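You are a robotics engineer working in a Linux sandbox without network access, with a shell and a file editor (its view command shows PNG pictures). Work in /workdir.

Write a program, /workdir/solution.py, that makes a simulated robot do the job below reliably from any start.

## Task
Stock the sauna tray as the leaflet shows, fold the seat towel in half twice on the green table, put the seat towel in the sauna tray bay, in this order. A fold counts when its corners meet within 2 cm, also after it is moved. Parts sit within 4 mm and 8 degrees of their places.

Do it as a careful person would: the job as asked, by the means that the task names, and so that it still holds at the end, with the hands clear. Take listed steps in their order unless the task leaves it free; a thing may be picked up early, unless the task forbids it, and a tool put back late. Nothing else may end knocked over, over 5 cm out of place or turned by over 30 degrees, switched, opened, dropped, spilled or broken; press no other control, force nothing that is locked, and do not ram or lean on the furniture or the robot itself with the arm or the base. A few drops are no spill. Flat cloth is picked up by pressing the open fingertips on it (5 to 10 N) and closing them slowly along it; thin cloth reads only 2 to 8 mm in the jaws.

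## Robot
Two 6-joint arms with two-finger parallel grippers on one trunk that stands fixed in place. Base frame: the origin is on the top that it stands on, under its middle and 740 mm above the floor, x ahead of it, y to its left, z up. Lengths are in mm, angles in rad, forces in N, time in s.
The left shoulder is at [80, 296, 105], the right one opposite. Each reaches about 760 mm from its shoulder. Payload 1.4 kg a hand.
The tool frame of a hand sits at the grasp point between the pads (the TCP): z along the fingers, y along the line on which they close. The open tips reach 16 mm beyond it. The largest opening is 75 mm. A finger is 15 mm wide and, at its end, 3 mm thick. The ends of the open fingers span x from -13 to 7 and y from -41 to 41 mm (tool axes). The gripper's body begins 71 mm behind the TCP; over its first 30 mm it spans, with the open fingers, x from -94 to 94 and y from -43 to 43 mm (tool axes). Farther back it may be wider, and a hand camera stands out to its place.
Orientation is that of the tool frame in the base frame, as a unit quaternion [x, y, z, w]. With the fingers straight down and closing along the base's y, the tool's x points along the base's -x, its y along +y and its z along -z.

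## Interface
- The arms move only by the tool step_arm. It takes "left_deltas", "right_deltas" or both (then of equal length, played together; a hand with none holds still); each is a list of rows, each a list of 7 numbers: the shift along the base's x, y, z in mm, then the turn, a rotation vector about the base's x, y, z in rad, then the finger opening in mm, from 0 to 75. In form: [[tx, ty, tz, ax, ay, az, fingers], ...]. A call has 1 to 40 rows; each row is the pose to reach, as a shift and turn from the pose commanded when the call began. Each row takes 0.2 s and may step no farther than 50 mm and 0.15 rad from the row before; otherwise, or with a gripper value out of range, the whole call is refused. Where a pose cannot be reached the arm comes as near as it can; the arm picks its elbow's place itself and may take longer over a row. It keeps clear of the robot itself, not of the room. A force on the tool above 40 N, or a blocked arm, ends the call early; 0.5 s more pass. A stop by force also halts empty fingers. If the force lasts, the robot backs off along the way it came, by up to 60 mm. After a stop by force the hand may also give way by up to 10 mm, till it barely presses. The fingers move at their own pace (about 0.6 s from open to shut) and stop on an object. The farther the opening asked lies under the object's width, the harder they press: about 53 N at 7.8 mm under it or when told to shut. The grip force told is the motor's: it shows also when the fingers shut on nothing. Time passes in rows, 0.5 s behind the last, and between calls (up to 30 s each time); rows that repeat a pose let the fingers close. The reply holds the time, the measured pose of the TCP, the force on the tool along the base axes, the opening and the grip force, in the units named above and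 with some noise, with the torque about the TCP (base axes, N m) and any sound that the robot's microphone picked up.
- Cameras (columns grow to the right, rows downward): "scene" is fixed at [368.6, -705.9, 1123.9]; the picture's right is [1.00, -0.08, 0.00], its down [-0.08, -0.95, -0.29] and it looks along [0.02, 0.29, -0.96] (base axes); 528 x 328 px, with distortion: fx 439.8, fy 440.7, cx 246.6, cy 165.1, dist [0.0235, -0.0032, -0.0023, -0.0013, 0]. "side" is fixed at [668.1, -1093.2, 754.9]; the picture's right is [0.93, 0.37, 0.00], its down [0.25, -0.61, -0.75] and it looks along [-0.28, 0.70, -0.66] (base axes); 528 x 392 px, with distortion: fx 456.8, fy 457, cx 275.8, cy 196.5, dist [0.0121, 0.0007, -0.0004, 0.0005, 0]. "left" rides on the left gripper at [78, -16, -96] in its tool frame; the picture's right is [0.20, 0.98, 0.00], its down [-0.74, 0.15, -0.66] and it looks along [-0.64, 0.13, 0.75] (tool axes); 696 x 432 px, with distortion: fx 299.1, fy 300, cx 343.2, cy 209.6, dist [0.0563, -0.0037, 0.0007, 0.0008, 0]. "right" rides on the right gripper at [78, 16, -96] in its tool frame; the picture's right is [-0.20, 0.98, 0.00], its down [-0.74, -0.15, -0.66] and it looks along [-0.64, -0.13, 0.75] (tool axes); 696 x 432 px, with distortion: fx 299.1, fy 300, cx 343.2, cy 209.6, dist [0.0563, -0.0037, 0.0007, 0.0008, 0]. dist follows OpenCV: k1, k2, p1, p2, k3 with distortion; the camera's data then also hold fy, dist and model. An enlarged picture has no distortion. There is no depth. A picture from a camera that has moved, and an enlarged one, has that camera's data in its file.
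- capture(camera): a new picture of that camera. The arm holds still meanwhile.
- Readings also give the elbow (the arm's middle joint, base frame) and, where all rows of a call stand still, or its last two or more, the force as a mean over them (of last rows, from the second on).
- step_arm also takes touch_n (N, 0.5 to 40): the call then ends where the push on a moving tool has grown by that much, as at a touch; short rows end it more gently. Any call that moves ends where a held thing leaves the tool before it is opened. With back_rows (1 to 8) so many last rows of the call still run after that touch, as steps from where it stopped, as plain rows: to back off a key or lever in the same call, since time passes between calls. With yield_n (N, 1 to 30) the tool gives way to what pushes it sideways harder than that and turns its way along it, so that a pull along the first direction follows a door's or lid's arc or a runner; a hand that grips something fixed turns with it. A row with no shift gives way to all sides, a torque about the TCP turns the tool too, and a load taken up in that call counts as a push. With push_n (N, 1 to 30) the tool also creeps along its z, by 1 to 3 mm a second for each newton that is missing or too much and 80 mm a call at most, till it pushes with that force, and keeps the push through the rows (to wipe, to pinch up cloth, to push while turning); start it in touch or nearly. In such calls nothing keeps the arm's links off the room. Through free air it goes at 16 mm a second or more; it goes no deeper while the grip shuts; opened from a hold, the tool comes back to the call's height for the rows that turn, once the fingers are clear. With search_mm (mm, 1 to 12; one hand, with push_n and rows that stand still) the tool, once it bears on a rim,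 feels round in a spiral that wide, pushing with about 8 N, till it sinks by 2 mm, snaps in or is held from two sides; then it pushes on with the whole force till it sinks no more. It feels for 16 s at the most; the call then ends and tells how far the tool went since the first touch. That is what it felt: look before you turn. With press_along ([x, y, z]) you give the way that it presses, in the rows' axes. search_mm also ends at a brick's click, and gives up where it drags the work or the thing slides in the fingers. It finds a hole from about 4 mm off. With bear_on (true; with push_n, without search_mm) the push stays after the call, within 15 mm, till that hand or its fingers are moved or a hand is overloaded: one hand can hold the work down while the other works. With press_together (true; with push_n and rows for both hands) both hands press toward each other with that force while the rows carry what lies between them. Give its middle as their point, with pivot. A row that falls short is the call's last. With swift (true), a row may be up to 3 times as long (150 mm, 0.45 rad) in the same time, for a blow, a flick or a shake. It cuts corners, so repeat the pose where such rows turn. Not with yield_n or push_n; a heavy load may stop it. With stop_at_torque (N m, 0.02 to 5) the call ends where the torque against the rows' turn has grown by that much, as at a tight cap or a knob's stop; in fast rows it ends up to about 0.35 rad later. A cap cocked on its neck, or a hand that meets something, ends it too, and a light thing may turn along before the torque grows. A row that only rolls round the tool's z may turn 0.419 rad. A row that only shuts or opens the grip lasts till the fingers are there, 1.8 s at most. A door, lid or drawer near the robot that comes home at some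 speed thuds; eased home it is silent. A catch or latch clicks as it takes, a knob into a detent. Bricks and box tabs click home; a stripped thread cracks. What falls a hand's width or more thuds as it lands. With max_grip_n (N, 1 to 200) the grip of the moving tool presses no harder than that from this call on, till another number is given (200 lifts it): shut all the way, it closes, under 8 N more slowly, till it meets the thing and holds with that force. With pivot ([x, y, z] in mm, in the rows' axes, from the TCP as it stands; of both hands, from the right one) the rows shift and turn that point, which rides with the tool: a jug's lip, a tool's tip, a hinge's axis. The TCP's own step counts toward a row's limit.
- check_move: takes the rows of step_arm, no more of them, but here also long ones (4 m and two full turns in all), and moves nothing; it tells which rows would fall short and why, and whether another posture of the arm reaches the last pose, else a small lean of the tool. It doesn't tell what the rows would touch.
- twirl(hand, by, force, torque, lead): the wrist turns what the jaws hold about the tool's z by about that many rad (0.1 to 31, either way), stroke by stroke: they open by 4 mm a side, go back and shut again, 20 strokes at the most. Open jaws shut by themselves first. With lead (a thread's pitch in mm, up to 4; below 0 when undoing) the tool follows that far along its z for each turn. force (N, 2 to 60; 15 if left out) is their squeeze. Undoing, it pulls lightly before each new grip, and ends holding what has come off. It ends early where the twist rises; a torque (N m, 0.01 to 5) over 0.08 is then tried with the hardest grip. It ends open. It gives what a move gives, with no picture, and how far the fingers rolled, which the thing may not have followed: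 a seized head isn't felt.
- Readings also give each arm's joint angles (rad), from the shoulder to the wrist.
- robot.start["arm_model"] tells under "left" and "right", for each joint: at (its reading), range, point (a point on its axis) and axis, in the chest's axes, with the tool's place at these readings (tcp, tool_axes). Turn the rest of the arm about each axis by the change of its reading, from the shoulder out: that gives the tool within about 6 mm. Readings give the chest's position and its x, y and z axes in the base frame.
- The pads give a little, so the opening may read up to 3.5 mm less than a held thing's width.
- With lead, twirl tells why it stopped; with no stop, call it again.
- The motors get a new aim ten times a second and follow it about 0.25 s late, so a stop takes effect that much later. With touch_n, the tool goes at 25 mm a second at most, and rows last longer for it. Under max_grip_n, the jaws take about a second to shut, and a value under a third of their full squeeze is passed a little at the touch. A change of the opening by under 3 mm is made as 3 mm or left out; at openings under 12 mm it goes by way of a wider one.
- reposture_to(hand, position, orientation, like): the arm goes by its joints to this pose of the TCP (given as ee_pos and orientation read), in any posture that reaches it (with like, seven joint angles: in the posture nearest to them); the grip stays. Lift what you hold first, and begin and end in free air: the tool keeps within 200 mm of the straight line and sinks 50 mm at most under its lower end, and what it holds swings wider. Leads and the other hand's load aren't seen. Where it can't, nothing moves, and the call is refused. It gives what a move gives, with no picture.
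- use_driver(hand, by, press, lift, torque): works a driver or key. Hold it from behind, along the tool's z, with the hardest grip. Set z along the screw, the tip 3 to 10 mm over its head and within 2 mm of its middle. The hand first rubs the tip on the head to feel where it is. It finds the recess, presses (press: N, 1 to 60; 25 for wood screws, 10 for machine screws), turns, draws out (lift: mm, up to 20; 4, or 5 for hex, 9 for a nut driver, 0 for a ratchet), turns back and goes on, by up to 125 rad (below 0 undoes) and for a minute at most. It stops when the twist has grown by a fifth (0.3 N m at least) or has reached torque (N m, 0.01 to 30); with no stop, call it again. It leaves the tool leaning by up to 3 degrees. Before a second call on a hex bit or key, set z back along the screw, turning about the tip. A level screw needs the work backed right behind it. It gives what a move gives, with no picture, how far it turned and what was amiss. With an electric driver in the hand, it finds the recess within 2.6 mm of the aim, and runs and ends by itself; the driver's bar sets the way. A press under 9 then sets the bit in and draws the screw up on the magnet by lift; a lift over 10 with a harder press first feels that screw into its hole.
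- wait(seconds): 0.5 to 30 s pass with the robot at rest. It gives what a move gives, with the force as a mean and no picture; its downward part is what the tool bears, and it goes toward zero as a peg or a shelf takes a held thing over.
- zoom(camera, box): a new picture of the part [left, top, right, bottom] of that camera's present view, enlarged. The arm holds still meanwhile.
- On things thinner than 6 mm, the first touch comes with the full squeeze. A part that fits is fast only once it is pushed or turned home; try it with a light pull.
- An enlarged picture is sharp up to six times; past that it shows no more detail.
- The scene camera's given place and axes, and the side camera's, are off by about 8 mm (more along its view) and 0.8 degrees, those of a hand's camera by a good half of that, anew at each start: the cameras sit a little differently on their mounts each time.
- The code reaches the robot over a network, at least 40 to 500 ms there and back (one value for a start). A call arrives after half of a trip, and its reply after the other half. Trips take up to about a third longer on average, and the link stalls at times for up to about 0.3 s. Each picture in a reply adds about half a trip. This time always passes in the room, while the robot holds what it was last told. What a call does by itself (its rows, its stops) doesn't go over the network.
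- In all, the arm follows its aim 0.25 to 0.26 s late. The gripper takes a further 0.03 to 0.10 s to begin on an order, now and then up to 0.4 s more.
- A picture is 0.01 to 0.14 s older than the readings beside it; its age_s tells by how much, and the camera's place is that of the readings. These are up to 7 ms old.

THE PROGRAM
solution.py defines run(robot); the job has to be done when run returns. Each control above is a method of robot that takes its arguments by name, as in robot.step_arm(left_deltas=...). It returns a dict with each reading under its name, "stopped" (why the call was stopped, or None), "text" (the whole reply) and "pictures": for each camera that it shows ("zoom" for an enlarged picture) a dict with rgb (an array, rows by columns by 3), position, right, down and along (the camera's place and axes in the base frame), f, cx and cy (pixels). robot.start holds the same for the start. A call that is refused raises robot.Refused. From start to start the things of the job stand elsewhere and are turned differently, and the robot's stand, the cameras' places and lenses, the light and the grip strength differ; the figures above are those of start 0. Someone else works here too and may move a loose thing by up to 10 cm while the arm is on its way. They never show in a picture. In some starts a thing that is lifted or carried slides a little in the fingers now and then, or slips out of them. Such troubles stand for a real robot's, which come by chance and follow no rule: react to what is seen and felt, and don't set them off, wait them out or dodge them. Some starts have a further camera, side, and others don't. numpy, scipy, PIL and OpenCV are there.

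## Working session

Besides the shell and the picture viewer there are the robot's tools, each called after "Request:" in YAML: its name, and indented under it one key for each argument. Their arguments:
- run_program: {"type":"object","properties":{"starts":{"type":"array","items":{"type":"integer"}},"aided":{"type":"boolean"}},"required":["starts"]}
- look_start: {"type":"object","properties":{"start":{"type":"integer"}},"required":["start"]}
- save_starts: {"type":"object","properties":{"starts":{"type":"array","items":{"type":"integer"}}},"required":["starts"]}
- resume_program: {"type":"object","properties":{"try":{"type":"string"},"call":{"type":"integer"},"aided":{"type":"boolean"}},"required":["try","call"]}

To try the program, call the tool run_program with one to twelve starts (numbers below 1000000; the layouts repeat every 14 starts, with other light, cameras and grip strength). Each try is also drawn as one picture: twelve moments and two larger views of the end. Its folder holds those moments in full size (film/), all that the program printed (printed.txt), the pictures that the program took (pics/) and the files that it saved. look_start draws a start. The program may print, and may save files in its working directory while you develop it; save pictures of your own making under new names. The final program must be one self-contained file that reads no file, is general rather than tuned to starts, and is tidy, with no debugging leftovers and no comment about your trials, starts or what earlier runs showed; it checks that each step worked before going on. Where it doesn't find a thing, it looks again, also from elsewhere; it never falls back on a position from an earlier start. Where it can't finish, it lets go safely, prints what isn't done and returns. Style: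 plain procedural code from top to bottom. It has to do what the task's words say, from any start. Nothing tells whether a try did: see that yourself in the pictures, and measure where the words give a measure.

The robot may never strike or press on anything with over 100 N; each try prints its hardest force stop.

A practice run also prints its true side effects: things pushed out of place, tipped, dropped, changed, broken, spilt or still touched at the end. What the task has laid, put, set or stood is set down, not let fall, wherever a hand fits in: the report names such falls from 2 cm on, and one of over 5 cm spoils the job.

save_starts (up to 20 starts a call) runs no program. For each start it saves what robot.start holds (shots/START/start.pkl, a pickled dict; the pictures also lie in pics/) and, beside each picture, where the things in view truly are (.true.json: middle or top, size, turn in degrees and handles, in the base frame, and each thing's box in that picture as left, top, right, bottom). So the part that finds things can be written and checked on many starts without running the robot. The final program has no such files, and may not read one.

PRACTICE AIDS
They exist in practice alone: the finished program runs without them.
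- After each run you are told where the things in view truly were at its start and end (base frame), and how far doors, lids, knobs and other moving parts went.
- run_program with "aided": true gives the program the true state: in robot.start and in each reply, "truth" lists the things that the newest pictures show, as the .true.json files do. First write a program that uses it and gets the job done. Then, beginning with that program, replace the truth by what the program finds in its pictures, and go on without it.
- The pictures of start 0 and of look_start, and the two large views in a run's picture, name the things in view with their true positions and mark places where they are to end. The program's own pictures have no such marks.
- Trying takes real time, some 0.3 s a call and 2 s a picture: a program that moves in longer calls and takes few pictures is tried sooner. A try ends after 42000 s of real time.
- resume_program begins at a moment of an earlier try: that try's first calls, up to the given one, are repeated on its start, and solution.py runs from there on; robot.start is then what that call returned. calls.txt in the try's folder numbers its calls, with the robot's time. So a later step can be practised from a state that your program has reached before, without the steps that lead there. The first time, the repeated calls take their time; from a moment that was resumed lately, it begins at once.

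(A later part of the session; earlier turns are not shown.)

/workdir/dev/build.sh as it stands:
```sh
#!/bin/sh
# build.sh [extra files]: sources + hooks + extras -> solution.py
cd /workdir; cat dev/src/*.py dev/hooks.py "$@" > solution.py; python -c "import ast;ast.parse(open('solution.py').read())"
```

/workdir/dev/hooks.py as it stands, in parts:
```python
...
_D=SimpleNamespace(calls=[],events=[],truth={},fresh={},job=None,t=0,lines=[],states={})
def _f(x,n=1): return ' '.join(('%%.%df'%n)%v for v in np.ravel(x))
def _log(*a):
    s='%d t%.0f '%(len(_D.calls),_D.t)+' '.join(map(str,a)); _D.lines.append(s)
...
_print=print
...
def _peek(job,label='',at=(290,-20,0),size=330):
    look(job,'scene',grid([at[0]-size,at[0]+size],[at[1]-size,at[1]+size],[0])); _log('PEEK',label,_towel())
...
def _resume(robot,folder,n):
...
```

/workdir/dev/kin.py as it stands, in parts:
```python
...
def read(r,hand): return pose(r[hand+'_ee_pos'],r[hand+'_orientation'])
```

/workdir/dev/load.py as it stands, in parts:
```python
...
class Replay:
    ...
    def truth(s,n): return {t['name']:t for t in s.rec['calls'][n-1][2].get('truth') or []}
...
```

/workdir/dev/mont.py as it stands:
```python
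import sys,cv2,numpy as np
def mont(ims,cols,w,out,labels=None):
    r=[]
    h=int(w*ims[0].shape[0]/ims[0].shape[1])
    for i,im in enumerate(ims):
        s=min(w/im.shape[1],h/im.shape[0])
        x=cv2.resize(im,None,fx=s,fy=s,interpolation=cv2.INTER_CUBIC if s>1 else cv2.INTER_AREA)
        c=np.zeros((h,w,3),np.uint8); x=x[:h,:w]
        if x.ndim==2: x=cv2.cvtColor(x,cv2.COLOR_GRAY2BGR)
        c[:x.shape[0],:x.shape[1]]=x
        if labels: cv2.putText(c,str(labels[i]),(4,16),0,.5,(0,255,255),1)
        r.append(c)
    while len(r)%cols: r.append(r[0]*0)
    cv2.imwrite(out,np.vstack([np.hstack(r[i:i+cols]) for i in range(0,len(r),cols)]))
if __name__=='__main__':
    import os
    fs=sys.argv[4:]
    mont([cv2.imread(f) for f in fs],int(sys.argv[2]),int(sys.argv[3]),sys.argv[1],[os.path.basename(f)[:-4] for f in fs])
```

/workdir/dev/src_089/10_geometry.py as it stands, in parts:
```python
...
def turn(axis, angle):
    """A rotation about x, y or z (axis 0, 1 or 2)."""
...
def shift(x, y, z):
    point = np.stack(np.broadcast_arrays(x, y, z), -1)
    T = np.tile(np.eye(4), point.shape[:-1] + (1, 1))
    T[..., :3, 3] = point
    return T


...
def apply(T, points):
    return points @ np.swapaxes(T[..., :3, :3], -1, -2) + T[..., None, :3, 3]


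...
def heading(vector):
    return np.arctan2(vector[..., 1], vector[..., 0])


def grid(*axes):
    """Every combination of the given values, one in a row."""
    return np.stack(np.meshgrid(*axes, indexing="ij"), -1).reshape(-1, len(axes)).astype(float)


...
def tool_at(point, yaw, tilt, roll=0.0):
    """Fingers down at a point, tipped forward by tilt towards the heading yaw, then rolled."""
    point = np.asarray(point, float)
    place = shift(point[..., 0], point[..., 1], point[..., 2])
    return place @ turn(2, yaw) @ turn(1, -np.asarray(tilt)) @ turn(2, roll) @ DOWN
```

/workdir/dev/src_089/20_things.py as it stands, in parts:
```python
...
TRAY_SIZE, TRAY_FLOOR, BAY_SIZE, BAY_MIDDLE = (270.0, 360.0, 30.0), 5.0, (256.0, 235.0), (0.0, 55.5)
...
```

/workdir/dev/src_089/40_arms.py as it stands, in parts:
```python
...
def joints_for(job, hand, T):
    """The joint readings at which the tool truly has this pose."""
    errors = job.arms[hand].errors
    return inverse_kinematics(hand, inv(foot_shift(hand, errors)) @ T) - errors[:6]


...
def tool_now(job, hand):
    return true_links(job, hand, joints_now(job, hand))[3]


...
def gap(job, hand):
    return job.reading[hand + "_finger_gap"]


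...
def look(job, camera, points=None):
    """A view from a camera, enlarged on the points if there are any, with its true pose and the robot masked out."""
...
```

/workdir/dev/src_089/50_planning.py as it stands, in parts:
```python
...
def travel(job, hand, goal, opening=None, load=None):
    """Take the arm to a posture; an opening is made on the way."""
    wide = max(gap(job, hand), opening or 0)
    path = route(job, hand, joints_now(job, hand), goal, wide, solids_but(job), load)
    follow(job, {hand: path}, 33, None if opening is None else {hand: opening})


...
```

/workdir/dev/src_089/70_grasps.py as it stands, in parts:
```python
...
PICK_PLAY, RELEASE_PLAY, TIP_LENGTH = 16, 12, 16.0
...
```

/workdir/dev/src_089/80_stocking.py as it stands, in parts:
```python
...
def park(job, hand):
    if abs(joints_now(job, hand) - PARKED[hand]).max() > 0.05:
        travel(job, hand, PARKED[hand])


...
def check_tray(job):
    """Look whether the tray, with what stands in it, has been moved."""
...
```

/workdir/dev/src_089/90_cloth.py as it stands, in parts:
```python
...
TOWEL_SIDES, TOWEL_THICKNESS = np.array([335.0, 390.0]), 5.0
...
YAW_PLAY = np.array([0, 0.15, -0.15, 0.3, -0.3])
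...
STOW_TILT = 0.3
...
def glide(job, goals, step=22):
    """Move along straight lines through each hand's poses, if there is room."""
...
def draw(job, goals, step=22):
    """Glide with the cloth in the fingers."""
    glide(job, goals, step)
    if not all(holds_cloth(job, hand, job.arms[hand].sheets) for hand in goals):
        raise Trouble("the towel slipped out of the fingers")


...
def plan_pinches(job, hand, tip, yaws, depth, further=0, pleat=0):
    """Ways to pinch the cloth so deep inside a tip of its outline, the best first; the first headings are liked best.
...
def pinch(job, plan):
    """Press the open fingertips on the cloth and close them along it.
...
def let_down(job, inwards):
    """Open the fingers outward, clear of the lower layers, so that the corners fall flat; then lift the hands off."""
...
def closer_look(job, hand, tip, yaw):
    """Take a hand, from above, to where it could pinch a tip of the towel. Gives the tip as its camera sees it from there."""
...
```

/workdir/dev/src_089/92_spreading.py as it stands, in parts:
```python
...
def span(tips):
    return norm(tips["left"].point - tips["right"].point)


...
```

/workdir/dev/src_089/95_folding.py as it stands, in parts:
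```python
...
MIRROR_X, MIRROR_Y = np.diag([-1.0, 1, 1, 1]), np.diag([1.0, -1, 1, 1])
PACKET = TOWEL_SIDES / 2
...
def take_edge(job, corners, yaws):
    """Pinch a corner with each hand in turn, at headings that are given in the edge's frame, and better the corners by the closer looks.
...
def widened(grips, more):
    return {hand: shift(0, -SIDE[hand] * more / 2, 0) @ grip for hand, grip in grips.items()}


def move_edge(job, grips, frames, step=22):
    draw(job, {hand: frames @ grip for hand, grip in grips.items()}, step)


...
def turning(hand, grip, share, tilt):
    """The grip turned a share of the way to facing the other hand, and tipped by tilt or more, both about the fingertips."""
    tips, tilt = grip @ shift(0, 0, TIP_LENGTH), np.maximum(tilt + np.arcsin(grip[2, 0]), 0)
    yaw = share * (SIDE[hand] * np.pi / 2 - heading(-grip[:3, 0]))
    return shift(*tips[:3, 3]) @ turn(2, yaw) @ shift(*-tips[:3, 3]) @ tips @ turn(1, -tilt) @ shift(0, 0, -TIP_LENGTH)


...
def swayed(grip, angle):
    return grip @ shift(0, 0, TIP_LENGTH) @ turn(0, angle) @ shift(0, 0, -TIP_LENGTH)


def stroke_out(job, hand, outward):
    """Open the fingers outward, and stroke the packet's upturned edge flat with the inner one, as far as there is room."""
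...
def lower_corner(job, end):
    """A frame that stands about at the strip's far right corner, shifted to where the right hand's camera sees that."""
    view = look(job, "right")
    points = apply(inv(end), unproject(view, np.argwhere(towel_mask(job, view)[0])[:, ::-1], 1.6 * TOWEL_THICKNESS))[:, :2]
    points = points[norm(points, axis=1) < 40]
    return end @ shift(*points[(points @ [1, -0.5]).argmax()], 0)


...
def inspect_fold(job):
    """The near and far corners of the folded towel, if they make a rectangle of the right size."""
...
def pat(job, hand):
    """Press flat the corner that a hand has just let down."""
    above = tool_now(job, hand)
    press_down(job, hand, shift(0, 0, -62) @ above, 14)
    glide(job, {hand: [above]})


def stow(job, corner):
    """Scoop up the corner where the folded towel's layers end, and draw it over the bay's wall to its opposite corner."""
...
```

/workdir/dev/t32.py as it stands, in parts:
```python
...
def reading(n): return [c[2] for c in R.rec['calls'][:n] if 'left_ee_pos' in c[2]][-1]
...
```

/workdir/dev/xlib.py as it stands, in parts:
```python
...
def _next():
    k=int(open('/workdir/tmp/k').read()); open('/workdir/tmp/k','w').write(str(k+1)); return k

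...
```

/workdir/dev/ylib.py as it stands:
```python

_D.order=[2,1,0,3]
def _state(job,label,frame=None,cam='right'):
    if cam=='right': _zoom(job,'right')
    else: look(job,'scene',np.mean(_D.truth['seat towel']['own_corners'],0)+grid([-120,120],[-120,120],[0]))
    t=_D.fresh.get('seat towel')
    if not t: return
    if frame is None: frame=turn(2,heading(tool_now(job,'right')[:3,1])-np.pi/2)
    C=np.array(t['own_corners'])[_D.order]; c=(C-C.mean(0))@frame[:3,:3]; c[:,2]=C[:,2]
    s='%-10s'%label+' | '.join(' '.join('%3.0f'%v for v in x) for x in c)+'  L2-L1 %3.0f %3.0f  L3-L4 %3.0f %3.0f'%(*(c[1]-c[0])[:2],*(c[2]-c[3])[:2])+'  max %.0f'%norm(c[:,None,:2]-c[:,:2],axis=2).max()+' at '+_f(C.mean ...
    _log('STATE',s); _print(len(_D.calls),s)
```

View /workdir/tmp/m.png

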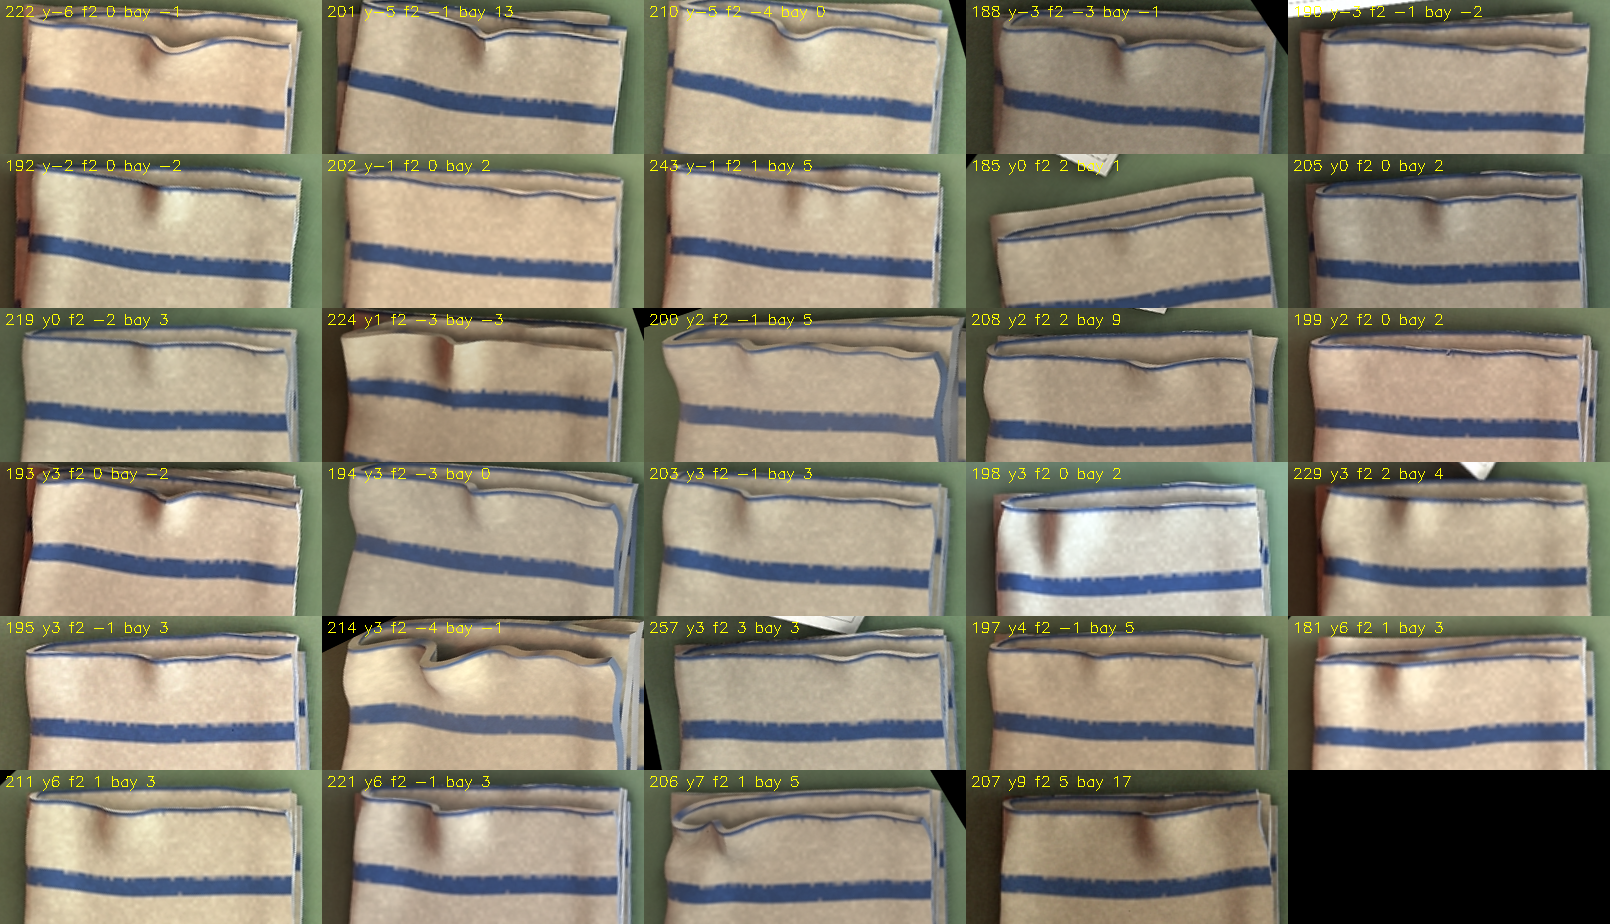

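```bash
cd /workdir && cat > dev/y3.py <<'EOF'

def _stow(job, corner, du=0, dv=0, high=0, sway=0, trace=False, back=0):
    check_tray(job)
    hand='right'; yaw=heading(corner.inward) - 0.75 * np.pi
    tip = closer_look(job, hand, corner, yaw)
    picked = shift(*tip.point[:2], 0) @ turn(2, heading(tip.inward) - 0.75 * np.pi)
    tip.point=tip.point+picked[:3,:3]@[-du,dv,0]
    plan = plan_pinches(job, hand, tip, yaw + YAW_PLAY, 46, 21)[0]
    pinch(job, plan); job.arms[hand].sheets=2; _print('gap',gap(job,hand))
    t=(lambda s:_state(job,s)) if trace else (lambda s:0)
    t('pinch')
    place = job.tray @ shift(*BAY_MIDDLE + PACKET * [0.5, -0.5] - [14, 2], TRAY_FLOOR)
    grip = inv(picked) @ plan.grip
    move_edge(job, {"right": grip}, picked @ shift([0], -10, 30), 8)
    grip = tool_at((grip @ shift(0, 0, TIP_LENGTH))[:3, 3] * [1, 1, 0], heading(-grip[:3, 0]), STOW_TILT) @ shift(0, 0, -TIP_LENGTH)
    move_edge(job, {"right": grip}, np.array([picked @ shift(40, -40, 110), *place @ shift([-150, -50], [160, 48], [130, 70])]), 14)
    move_edge(job, {"right": grip}, place @ shift([0], 0, 4 * TOWEL_THICKNESS+high), 8)
    t('down')
    let_down(job, {"right": place[:3, 1]})
    t('let')
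    pat(job, "right")
    _state(job,'bay',job.tray)
def _main(robot):
    name,n,kw=eval(open('/workdir/tmp/plan').read())[_next()]; _print(kw)
    job=_resume(robot,name,n); job.folds=2
    corner=inspect_fold(job)[1]['right']; _state(job,'fold2',job.bench,'scene')
    _stow(job,corner,**kw)
EOF
echo 0 > tmp/k; echo "[('086_start207',467,k) for k in (dict(trace=1),dict(trace=1,du=8),dict(trace=1,high=10))]" > tmp/plan; sh dev/build.sh dev/xlib.py dev/ylib.py dev/y3.py
```

```text
(no output)
```

Request:
resume_program:
  try: "086_start207"
  call: 467
  aided: true

```text
start 207: the program ran to its end; ended at 855 s after 37 calls; force stops 0; side effects: none; picture: runs/094_start207/film.png
truly, at the start (base frame, mm): tar shampoo bottle middle [280.0, -460.0, 57.0], turned -133.0 degrees; lotion bottle middle [419.0, -204.0, 52.0], turned -52.0 degrees; birch scent bottle middle [304.0, -328.0, 49.0], turned 95.0 degrees; sauna honey bottle middle [175.0, -342.0, 40.0], turned 51.0 degrees; tar soap bar middle [350.0, -264.0, 35.0], turned -135.0 degrees; sauna sand timer middle [374.0, -346.0, 9.0], turned -49.0 degrees; nail brush middle [199.0, -427.0, 43.0], turned -88.0 degrees; pumice stone middle [234.0, -389.0, 38.0], turned -64.0 degrees; seat towel middle [276.0, -142.0, 21.0], its own corners [[243.0, -131.0, 3.0], [152.0, -144.0, 4.0], [249.0, -253.0, 4.0], [352.0, -19.0, 3.0]], 28% lying open; green table top [375.0, -191.0, 0.0], turned -45.0 degrees; sauna tray bay top [541.0, -463.0, 5.0], turned -45.0 degrees; sauna tray middle [502.0, -502.0, 15.0], turned -45.0 degrees
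truly, at the end (base frame, mm): tar shampoo bottle middle [466.0, -675.0, 63.0], turned -149.0 degrees; lotion bottle middle [331.0, -539.0, 58.0], turned -84.0 degrees; birch scent bottle middle [422.0, -628.0, 55.0], turned -26.0 degrees; sauna honey bottle middle [376.0, -585.0, 46.0], turned -39.0 degrees; tar soap bar middle [505.0, -630.0, 41.0], turned 135.0 degrees; sauna sand timer middle [459.0, -583.0, 71.0], turned -45.0 degrees; nail brush middle [418.0, -540.0, 49.0], turned -45.0 degrees; pumice stone middle [373.0, -496.0, 44.0], turned -45.0 degrees; seat towel middle [527.0, -453.0, 18.0], its own corners [[542.0, -578.0, 19.0], [536.0, -579.0, 14.0], [530.0, -574.0, 9.0], [526.0, -578.0, 28.0]], 26% lying open; green table top [375.0, -191.0, 0.0], turned -45.0 degrees; sauna tray bay top [541.0, -463.0, 5.0], turned -45.0 degrees; sauna tray middle [502.0, -502.0, 15.0], turned -45.0 degrees; leaflet middle [722.0, -270.0, 133.0], turned -48.0 degrees
{'trace': 1}
475 fold2      -6  -6   3 |   2  -1   5 |   6   6  14 |  -2   1  27  L2-L1   8   5  L3-L4   8   5  max 17 at 462 -214
gap 11.2
488 pinch      -2  14  12 |   4   2  15 |   6  -6  45 |  -8  -9  59  L2-L1   6 -12  L3-L4  14   3  max 24 at 475 -178
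493 down       -6  -1  22 |  -1  -8  27 |  10   1  61 |  -3   8  75  L2-L1   5  -8  L3-L4  13  -7  max 16 at 550 -545
497 let        -6  -0   9 |   4   1  14 |   6   5  19 |  -4  -6  27  L2-L1   9   1  L3-L4  10  11  max 15 at 533 -577
504 bay        -5  -0   9 |   3   1  14 |   7   6  19 |  -5  -6  28  L2-L1   8   1  L3-L4  11  11  max 16 at 534 -577
504 t855 END cpu 4 rss 223 8
```

Request:
resume_program:
  try: "086_start207"
  call: 467
  aided: true

```text
start 207: the program ran to its end; ended at 856 s after 38 calls; force stops 0; side effects: none; picture: runs/095_start207/film.png
truly, at the start (base frame, mm): tar shampoo bottle middle [280.0, -460.0, 57.0], turned -133.0 degrees; lotion bottle middle [419.0, -204.0, 52.0], turned -52.0 degrees; birch scent bottle middle [304.0, -328.0, 49.0], turned 95.0 degrees; sauna honey bottle middle [175.0, -342.0, 40.0], turned 51.0 degrees; tar soap bar middle [350.0, -264.0, 35.0], turned -135.0 degrees; sauna sand timer middle [374.0, -346.0, 9.0], turned -49.0 degrees; nail brush middle [199.0, -427.0, 43.0], turned -88.0 degrees; pumice stone middle [234.0, -389.0, 38.0], turned -64.0 degrees; seat towel middle [276.0, -142.0, 21.0], its own corners [[243.0, -131.0, 3.0], [152.0, -144.0, 4.0], [249.0, -253.0, 4.0], [352.0, -19.0, 3.0]], 28% lying open; green table top [375.0, -191.0, 0.0], turned -45.0 degrees; sauna tray bay top [541.0, -463.0, 5.0], turned -45.0 degrees; sauna tray middle [502.0, -502.0, 15.0], turned -45.0 degrees
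truly, at the end (base frame, mm): tar shampoo bottle middle [466.0, -675.0, 63.0], turned -149.0 degrees; lotion bottle middle [331.0, -539.0, 58.0], turned -84.0 degrees; birch scent bottle middle [422.0, -628.0, 55.0], turned -26.0 degrees; sauna honey bottle middle [376.0, -585.0, 46.0], turned -39.0 degrees; tar soap bar middle [505.0, -630.0, 41.0], turned 135.0 degrees; sauna sand timer middle [459.0, -583.0, 71.0], turned -45.0 degrees; nail brush middle [418.0, -540.0, 49.0], turned -45.0 degrees; pumice stone middle [373.0, -496.0, 44.0], turned -45.0 degrees; seat towel middle [523.0, -451.0, 18.0], its own corners [[541.0, -574.0, 20.0], [538.0, -577.0, 14.0], [529.0, -570.0, 9.0], [523.0, -578.0, 26.0]], 26% lying open; green table top [375.0, -191.0, 0.0], turned -45.0 degrees; sauna tray bay top [541.0, -463.0, 5.0], turned -45.0 degrees; sauna tray middle [502.0, -502.0, 15.0], turned -45.0 degrees; leaflet middle [722.0, -270.0, 133.0], turned -48.0 degrees
{'trace': 1, 'du': 8}
475 fold2      -6  -6   3 |   2  -1   5 |   6   6  14 |  -2   1  27  L2-L1   8   5  L3-L4   8   5  max 17 at 462 -214
gap 12.2
488 pinch      -1  13  10 |   4  -0  16 |   6  -5  44 |  -9  -8  59  L2-L1   5 -14  L3-L4  16   3  max 23 at 474 -180
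493 down       -6  -1  24 |   1  -9  30 |   8   2  62 |  -4   8  77  L2-L1   7  -8  L3-L4  13  -6  max 18 at 548 -540
497 let        -6   1   9 |   5   2  14 |   5   6  20 |  -5  -9  26  L2-L1  11   2  L3-L4  10  16  max 18 at 533 -575
505 bay        -6   1   9 |   5   2  14 |   5   6  20 |  -5  -9  26  L2-L1  11   1  L3-L4  10  16  max 18 at 533 -575
505 t856 END cpu 4 rss 224 8
```

Request:
resume_program:
  try: "086_start207"
  call: 467
  aided: true

```text
start 207: the program ran to its end; ended at 855 s after 37 calls; force stops 0; side effects: none; picture: runs/096_start207/film.png
truly, at the start (base frame, mm): tar shampoo bottle middle [280.0, -460.0, 57.0], turned -133.0 degrees; lotion bottle middle [419.0, -204.0, 52.0], turned -52.0 degrees; birch scent bottle middle [304.0, -328.0, 49.0], turned 95.0 degrees; sauna honey bottle middle [175.0, -342.0, 40.0], turned 51.0 degrees; tar soap bar middle [350.0, -264.0, 35.0], turned -135.0 degrees; sauna sand timer middle [374.0, -346.0, 9.0], turned -49.0 degrees; nail brush middle [199.0, -427.0, 43.0], turned -88.0 degrees; pumice stone middle [234.0, -389.0, 38.0], turned -64.0 degrees; seat towel middle [276.0, -142.0, 21.0], its own corners [[243.0, -131.0, 3.0], [152.0, -144.0, 4.0], [249.0, -253.0, 4.0], [352.0, -19.0, 3.0]], 28% lying open; green table top [375.0, -191.0, 0.0], turned -45.0 degrees; sauna tray bay top [541.0, -463.0, 5.0], turned -45.0 degrees; sauna tray middle [502.0, -502.0, 15.0], turned -45.0 degrees
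truly, at the end (base frame, mm): tar shampoo bottle middle [466.0, -675.0, 63.0], turned -149.0 degrees; lotion bottle middle [331.0, -539.0, 58.0], turned -84.0 degrees; birch scent bottle middle [422.0, -628.0, 55.0], turned -26.0 degrees; sauna honey bottle middle [376.0, -585.0, 46.0], turned -39.0 degrees; tar soap bar middle [505.0, -630.0, 41.0], turned 135.0 degrees; sauna sand timer middle [459.0, -583.0, 71.0], turned -45.0 degrees; nail brush middle [418.0, -540.0, 49.0], turned -45.0 degrees; pumice stone middle [373.0, -496.0, 44.0], turned -45.0 degrees; seat towel middle [523.0, -458.0, 19.0], its own corners [[538.0, -582.0, 19.0], [535.0, -584.0, 13.0], [524.0, -576.0, 9.0], [520.0, -585.0, 26.0]], 26% lying open; green table top [375.0, -191.0, 0.0], turned -45.0 degrees; sauna tray bay top [541.0, -463.0, 5.0], turned -45.0 degrees; sauna tray middle [502.0, -502.0, 15.0], turned -45.0 degrees; leaflet middle [722.0, -270.0, 133.0], turned -48.0 degrees
{'trace': 1, 'high': 10}
475 fold2      -6  -6   3 |   2  -1   5 |   6   6  14 |  -2   1  27  L2-L1   8   5  L3-L4   8   5  max 17 at 462 -214
gap 11.2
488 pinch      -1  14  13 |   3   1  18 |   4  -6  46 |  -6  -9  62  L2-L1   5 -14  L3-L4  11   2  max 23 at 480 -173
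493 down       -5  -1  29 |  -0  -8  35 |   7   1  71 |  -1   8  85  L2-L1   5  -8  L3-L4   9  -7  max 16 at 550 -546
497 let        -8   0   9 |   5   2  13 |   6   6  19 |  -4  -8  25  L2-L1  13   2  L3-L4  10  14  max 17 at 528 -582
504 bay        -8   0   9 |   6   3  13 |   6   6  19 |  -4  -9  26  L2-L1  13   2  L3-L4  11  15  max 18 at 529 -582
504 t855 END cpu 3 rss 224 8
```

```bash
cd /workdir && cat > dev/y4.py <<'EOF'

def _see(job,label):
    c=apply(job.bench,np.array([[310,100,20.]]))[0]
    for cam in ('scene',): look(job,cam,c+grid([-110,110],[-110,110],[0]))
    look(job,'right'); _state(job,label,job.bench); _log('SEE',label)
def _second_fold(job, near, far, more=-6, late=1):
    picked, grips = take_edge(job, near, {"left": -2.45, "right": np.pi / 2})
    grips, beside = widened(grips, more), shift(-5, span(near) / 2 + more/2, 0)
    end = shift(*far["right"].point[:2], 0) @ turn(2, heading(far["right"].point - near["right"].point))
    arc = np.array([[0.28, 0.66, 1], [0, 0, 0], [0.24, 0.62, 0.77]])
    turned = {"left": turning("left", grips["left"], np.array([0.35, 0.65, 1]), np.array([0.5, 0.55, 0.6])),
              "right": swayed(grips["right"], [-0.1, -0.25, -0.25])}
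    rising = {hand: shift(*arc * (PACKET[0] - grip[0, 3])) @ turned[hand] for hand, grip in grips.items()}
    draw(job, {hand: [*picked @ poses, end @ beside @ MIRROR_X @ poses[1] @ MIRROR_Y] for hand, poses in rising.items()}, 16)
    grips = {"left": shift(0, late, 0) @ turning("left", grips["left"], 0, 0.38), "right": turned["right"][-1]}
    grips = {hand: MIRROR_X @ grip @ MIRROR_Y for hand, grip in grips.items()}
    move_edge(job, grips, end @ beside @ shift([-58, -36], 0, [70, 54]), 14)
    for stops in (shift([-15, -6], 0, [46, 30]), shift([-2], 0, 23)):
        end = lower_corner(job, end)
        move_edge(job, grips, end @ beside @ stops, 5)
    _see(job,'held'); _print('F',job.reading['left_force'],job.reading['right_force'])
    let_down(job, {"left": end[:3, :3] @ [-1, -1, 0]})
    end = lower_corner(job, end)
    move_edge(job, {"right": grips["right"]}, end @ beside @ shift([-1], 0, 23), 4)
    _see(job,'left off')
    stroke_out(job, "right", end[:3, 0])
def _main(robot):
    name,n,kw=eval(open('/workdir/tmp/plan').read())[_next()]; _print(kw)
    job=_resume(robot,name,n); job.folds=1
    _second_fold(job,*inspect_fold(job),**kw); job.folds=2
    corner=inspect_fold(job)[1]['right']; _state(job,'fold2',job.bench,'scene'); _peek(job,at=(450,-130,0),size=110)
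    stow(job,corner); _state(job,'bay',job.tray,'scene')
EOF
echo 0 > tmp/k; echo "[('086_start207',420,k) for k in (dict(),dict(late=9))]" > tmp/plan; sh dev/build.sh dev/xlib.py dev/ylib.py dev/y4.py
```

```text
(no output)
```

Request:
resume_program:
  try: "086_start207"
  call: 420
  aided: true

```text
start 207: the program ran to its end; ended at 858 s after 87 calls; force stops 0; side effects: none; picture: runs/097_start207/film.png
truly, at the start (base frame, mm): tar shampoo bottle middle [280.0, -460.0, 57.0], turned -133.0 degrees; lotion bottle middle [419.0, -204.0, 52.0], turned -52.0 degrees; birch scent bottle middle [304.0, -328.0, 49.0], turned 95.0 degrees; sauna honey bottle middle [175.0, -342.0, 40.0], turned 51.0 degrees; tar soap bar middle [350.0, -264.0, 35.0], turned -135.0 degrees; sauna sand timer middle [374.0, -346.0, 9.0], turned -49.0 degrees; nail brush middle [199.0, -427.0, 43.0], turned -88.0 degrees; pumice stone middle [234.0, -389.0, 38.0], turned -64.0 degrees; seat towel middle [276.0, -142.0, 21.0], its own corners [[243.0, -131.0, 3.0], [152.0, -144.0, 4.0], [249.0, -253.0, 4.0], [352.0, -19.0, 3.0]], 28% lying open; green table top [375.0, -191.0, 0.0], turned -45.0 degrees; sauna tray bay top [541.0, -463.0, 5.0], turned -45.0 degrees; sauna tray middle [502.0, -502.0, 15.0], turned -45.0 degrees
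truly, at the end (base frame, mm): tar shampoo bottle middle [466.0, -675.0, 63.0], turned -149.0 degrees; lotion bottle middle [331.0, -539.0, 58.0], turned -84.0 degrees; birch scent bottle middle [422.0, -628.0, 55.0], turned -26.0 degrees; sauna honey bottle middle [376.0, -585.0, 46.0], turned -39.0 degrees; tar soap bar middle [505.0, -630.0, 41.0], turned 135.0 degrees; sauna sand timer middle [459.0, -583.0, 71.0], turned -45.0 degrees; nail brush middle [418.0, -540.0, 49.0], turned -45.0 degrees; pumice stone middle [373.0, -496.0, 44.0], turned -45.0 degrees; seat towel middle [529.0, -458.0, 18.0], its own corners [[542.0, -580.0, 20.0], [536.0, -585.0, 14.0], [530.0, -577.0, 9.0], [519.0, -581.0, 29.0]], 26% lying open; green table top [375.0, -191.0, 0.0], turned -45.0 degrees; sauna tray bay top [541.0, -463.0, 5.0], turned -45.0 degrees
{}
457 held       23 -10   3 |  29  -5   4 | -23  10  63 | -29   4  31  L2-L1   7   5  L3-L4   6   6  max 60 at 436 -199
F [1.3, -1.4, 0.1] [-0.1, 0.5, 0.5]
465 left off   22 -10   3 |  29  -5   4 | -22  10  61 | -29   5  29  L2-L1   7   5  L3-L4   7   6  max 59 at 437 -199
474 fold2      -4  -5   3 |   3  -1   4 |   8   9  14 |  -7  -3  28  L2-L1   7   5  L3-L4  15  13  max 19 at 460 -213
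507 bay        -4   1   9 |   6   0  14 |   7   8  20 |  -9  -9  29  L2-L1  10  -1  L3-L4  15  17  max 23 at 532 -581
507 t858 END cpu 5 rss 224 8
```

Request:
resume_program:
  try: "086_start207"
  call: 420
  aided: true

```text
start 207: the program ran to its end; ended at 860 s after 88 calls; force stops 0; side effects: none; picture: runs/098_start207/film.png
truly, at the start (base frame, mm): tar shampoo bottle middle [280.0, -460.0, 57.0], turned -133.0 degrees; lotion bottle middle [419.0, -204.0, 52.0], turned -52.0 degrees; birch scent bottle middle [304.0, -328.0, 49.0], turned 95.0 degrees; sauna honey bottle middle [175.0, -342.0, 40.0], turned 51.0 degrees; tar soap bar middle [350.0, -264.0, 35.0], turned -135.0 degrees; sauna sand timer middle [374.0, -346.0, 9.0], turned -49.0 degrees; nail brush middle [199.0, -427.0, 43.0], turned -88.0 degrees; pumice stone middle [234.0, -389.0, 38.0], turned -64.0 degrees; seat towel middle [276.0, -142.0, 21.0], its own corners [[243.0, -131.0, 3.0], [152.0, -144.0, 4.0], [249.0, -253.0, 4.0], [352.0, -19.0, 3.0]], 28% lying open; green table top [375.0, -191.0, 0.0], turned -45.0 degrees; sauna tray bay top [541.0, -463.0, 5.0], turned -45.0 degrees; sauna tray middle [502.0, -502.0, 15.0], turned -45.0 degrees
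truly, at the end (base frame, mm): tar shampoo bottle middle [466.0, -675.0, 63.0], turned -149.0 degrees; lotion bottle middle [331.0, -539.0, 58.0], turned -84.0 degrees; birch scent bottle middle [422.0, -628.0, 55.0], turned -26.0 degrees; sauna honey bottle middle [376.0, -585.0, 46.0], turned -39.0 degrees; tar soap bar middle [505.0, -630.0, 41.0], turned 135.0 degrees; sauna sand timer middle [459.0, -583.0, 71.0], turned -45.0 degrees; nail brush middle [418.0, -540.0, 49.0], turned -45.0 degrees; pumice stone middle [373.0, -496.0, 44.0], turned -45.0 degrees; seat towel middle [527.0, -459.0, 19.0], its own corners [[548.0, -580.0, 20.0], [546.0, -586.0, 13.0], [536.0, -581.0, 9.0], [534.0, -580.0, 33.0]], 26% lying open; green table top [375.0, -191.0, 0.0], turned -45.0 degrees; sauna tray bay top [541.0, -463.0, 5.0], turned -45.0 degrees
{'late': 9}
459 held       21 -10   3 |  28  -6   4 | -21  10  63 | -28   6  33  L2-L1   7   5  L3-L4   7   5  max 57 at 438 -199
F [-2.7, 0.7, 0.0] [-0.6, 1.1, -0.2]
467 left off   21  -9   3 |  28  -5   4 | -21   9  62 | -29   4  32  L2-L1   7   5  L3-L4   8   5  max 57 at 437 -200
476 fold2      -2  -5   3 |   6   0   5 |   5   5  14 |  -9  -0  31  L2-L1   8   5  L3-L4  14   5  max 15 at 458 -212
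508 bay        -4  -3   9 |   7   1  13 |   4   6  20 |  -6  -4  33  L2-L1  11   4  L3-L4  10  10  max 14 at 541 -582
508 t860 END cpu 7 rss 224 8
```

```bash
cd /workdir; ls runs/097_start207/pics | grep png | tr '\n' ' '; echo; ls runs/098_start207/pics | grep png | tr '\n' ' '
```

```text
469_zoom.png 470_scene.png 471_left.png 472_right.png 474_scene.png 475_zoom.png 479_left.png 485_zoom.png 490_right.png 497_zoom.png 501_right.png 503_right.png 505_zoom.png 506_right.png 507_zoom.png 508_zoom.png 511_right.png 513_zoom.png 514_right.png 515_zoom.png 521_scene.png 522_zoom.png 523_zoom.png 524_zoom.png 525_zoom.png 526_scene.png 527_zoom.png 531_right.png 537_zoom.png 542_zoom.png 545_zoom.png 556_zoom.png 557_zoom.png 558_zoom.png 
469_zoom.png 470_scene.png 471_left.png 472_right.png 474_scene.png 475_zoom.png 479_left.png 485_zoom.png 490_right.png 499_zoom.png 503_right.png 505_right.png 507_zoom.png 508_right.png 509_zoom.png 510_zoom.png 513_right.png 515_zoom.png 516_right.png 517_zoom.png 524_scene.png 525_zoom.png 526_zoom.png 527_zoom.png 528_zoom.png 529_scene.png 530_zoom.png 534_right.png 540_zoom.png 545_zoom.png 548_zoom.png 558_zoom.png 559_zoom.png 560_zoom.png 
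```

```bash
cd /workdir; A=runs/097_start207/pics; B=runs/098_start207/pics; python dev/mont.py tmp/m.png 4 430 $A/505_zoom.png $A/513_zoom.png $A/525_zoom.png $A/558_zoom.png $B/507_zoom.png $B/515_zoom.png $B/528_zoom.png $B/560_zoom.png $A/475_zoom.png $A/490_right.png $A/506_right.png $A/514_right.png
```

```text
(no output)
```

View /workdir/tmp/m.png

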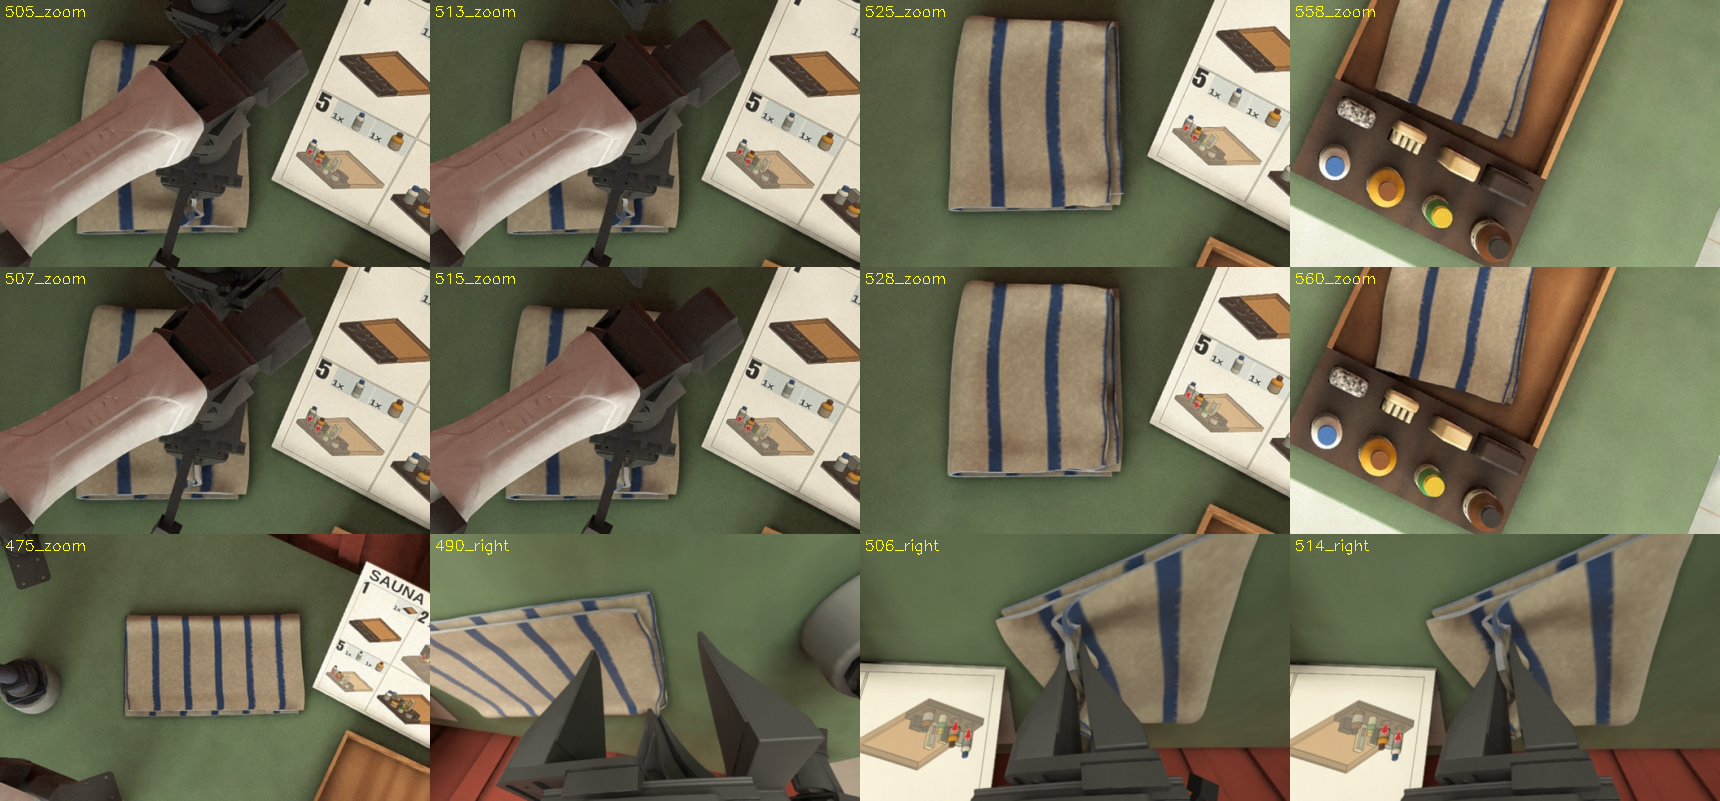

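```bash
cd /workdir && cat > dev/y5.py <<'EOF'

def _iron(job,zs,inset=18):
    C=np.array(_D.truth['seat towel']['own_corners']); B=job.bench; c=apply(inv(B),C)
    F=B@shift(c[:,0].max(),c[:,1].mean()+inset,0)
    at=lambda x,z:F@tool_at([x,0,z],np.pi/2,0.1)@shift(0,0,-TIP_LENGTH)
    travel(job,'right',joints_for(job,'right',at(-70,60)),0)
    for z in zs:
        c=apply(inv(B),np.array(_D.truth['seat towel']['own_corners'])); F=B@shift(c[:,0].max(),c[:,1].mean()+inset,0)
        glide(job,{'right':[at(-70,45),at(-70,z)]},10)
        glide(job,{'right':[at(-14,z)]},5); _state(job,'iron %d'%z,B); _print('   tip',_f((inv(F)@tool_now(job,'right')@shift(0,0,16))[:3,3]),job.reading['right_force'])
        glide(job,{'right':[at(-14,50)]},8); _state(job,' up',B)
def _main(robot):
    job=_resume(robot,'097_start207',475); job.folds=2; _state(job,'fold2',job.bench,'scene')
    _iron(job,[22,19,16,13,10])
    park(job,'right'); _peek(job,at=(450,-130,0),size=110)
EOF
sh dev/build.sh dev/xlib.py dev/ylib.py dev/y5.py
```

```text
(no output)
```

Request:
resume_program:
  try: "097_start207"
  call: 475
  aided: true

```text
start 207: the program ran to its end; ended at 834 s after 23 calls; force stops 0; side effects: st cloth is still touched; picture: runs/099_start207/film.png
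truly, at the start (base frame, mm): tar shampoo bottle middle [280.0, -460.0, 57.0], turned -133.0 degrees; lotion bottle middle [419.0, -204.0, 52.0], turned -52.0 degrees; birch scent bottle middle [304.0, -328.0, 49.0], turned 95.0 degrees; sauna honey bottle middle [175.0, -342.0, 40.0], turned 51.0 degrees; tar soap bar middle [350.0, -264.0, 35.0], turned -135.0 degrees; sauna sand timer middle [374.0, -346.0, 9.0], turned -49.0 degrees; nail brush middle [199.0, -427.0, 43.0], turned -88.0 degrees; pumice stone middle [234.0, -389.0, 38.0], turned -64.0 degrees; seat towel middle [276.0, -142.0, 21.0], its own corners [[243.0, -131.0, 3.0], [152.0, -144.0, 4.0], [249.0, -253.0, 4.0], [352.0, -19.0, 3.0]], 28% lying open; green table top [375.0, -191.0, 0.0], turned -45.0 degrees; sauna tray bay top [541.0, -463.0, 5.0], turned -45.0 degrees; sauna tray middle [502.0, -502.0, 15.0], turned -45.0 degrees
truly, at the end (base frame, mm): tar shampoo bottle middle [466.0, -675.0, 63.0], turned -149.0 degrees; lotion bottle middle [331.0, -539.0, 58.0], turned -84.0 degrees; birch scent bottle middle [422.0, -628.0, 55.0], turned -26.0 degrees; sauna honey bottle middle [376.0, -585.0, 46.0], turned -39.0 degrees; tar soap bar middle [505.0, -630.0, 41.0], turned 135.0 degrees; sauna sand timer middle [459.0, -583.0, 71.0], turned -45.0 degrees; nail brush middle [418.0, -540.0, 49.0], turned -45.0 degrees; pumice stone middle [372.0, -496.0, 44.0], turned -45.0 degrees; seat towel middle [439.0, -120.0, 13.0], its own corners [[521.0, -205.0, 25.0], [519.0, -212.0, 9.0], [510.0, -219.0, 3.0], [506.0, -220.0, 32.0]], 27% lying open; green table top [375.0, -191.0, 0.0], turned -45.0 degrees; sauna tray bay top [541.0, -463.0, 5.0], turned -45.0 degrees; leaflet middle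 [719.0, -268.0, 133.0], turned -48.0 degrees; sauna tray middle [502.0, -502.0, 15.0], turned -45.0 degrees
480 fold2      -4  -5   3 |   3  -1   4 |   8   9  14 |  -7  -3  28  L2-L1   7   5  L3-L4  15  13  max 19 at 460 -213
485 iron 22    -5  -5   3 |   2  -0   5 |   7  10  12 |  -5  -4  22  L2-L1   7   5  L3-L4  12  14  max 19 at 461 -214
   tip -13.4 0.5 20.8 [-2.3, -1.4, 0.4]
487  up        -4  -5   3 |   3  -0   5 |   7  10  14 |  -6  -5  26  L2-L1   7   5  L3-L4  13  14  max 19 at 460 -214
490 iron 19    -5  -5   3 |   3   0   5 |   6  10  14 |  -5  -5  22  L2-L1   8   5  L3-L4  11  15  max 18 at 471 -215
   tip -15.6 0.2 18.3 [-1.8, -0.5, 0.5]
492  up        -4  -5   3 |   3   0   5 |   7   9  14 |  -5  -5  25  L2-L1   6   6  L3-L4  12  14  max 18 at 470 -214
495 iron 16    -2  -6   3 |   5   4   9 |   3  10  26 |  -6  -8  34  L2-L1   7  10  L3-L4   9  18  max 21 at 514 -214
   tip -18.2 -0.8 14.9 [-2.3, 0.1, 1.0]
497  up        -2  -6   3 |   4   4   9 |   3  11  25 |  -5  -8  32  L2-L1   6  10  L3-L4   8  19  max 21 at 514 -214
<run_path>.Trouble: no room for the right arm to move the towel
498 t834 END cpu 1 rss 202 8
```

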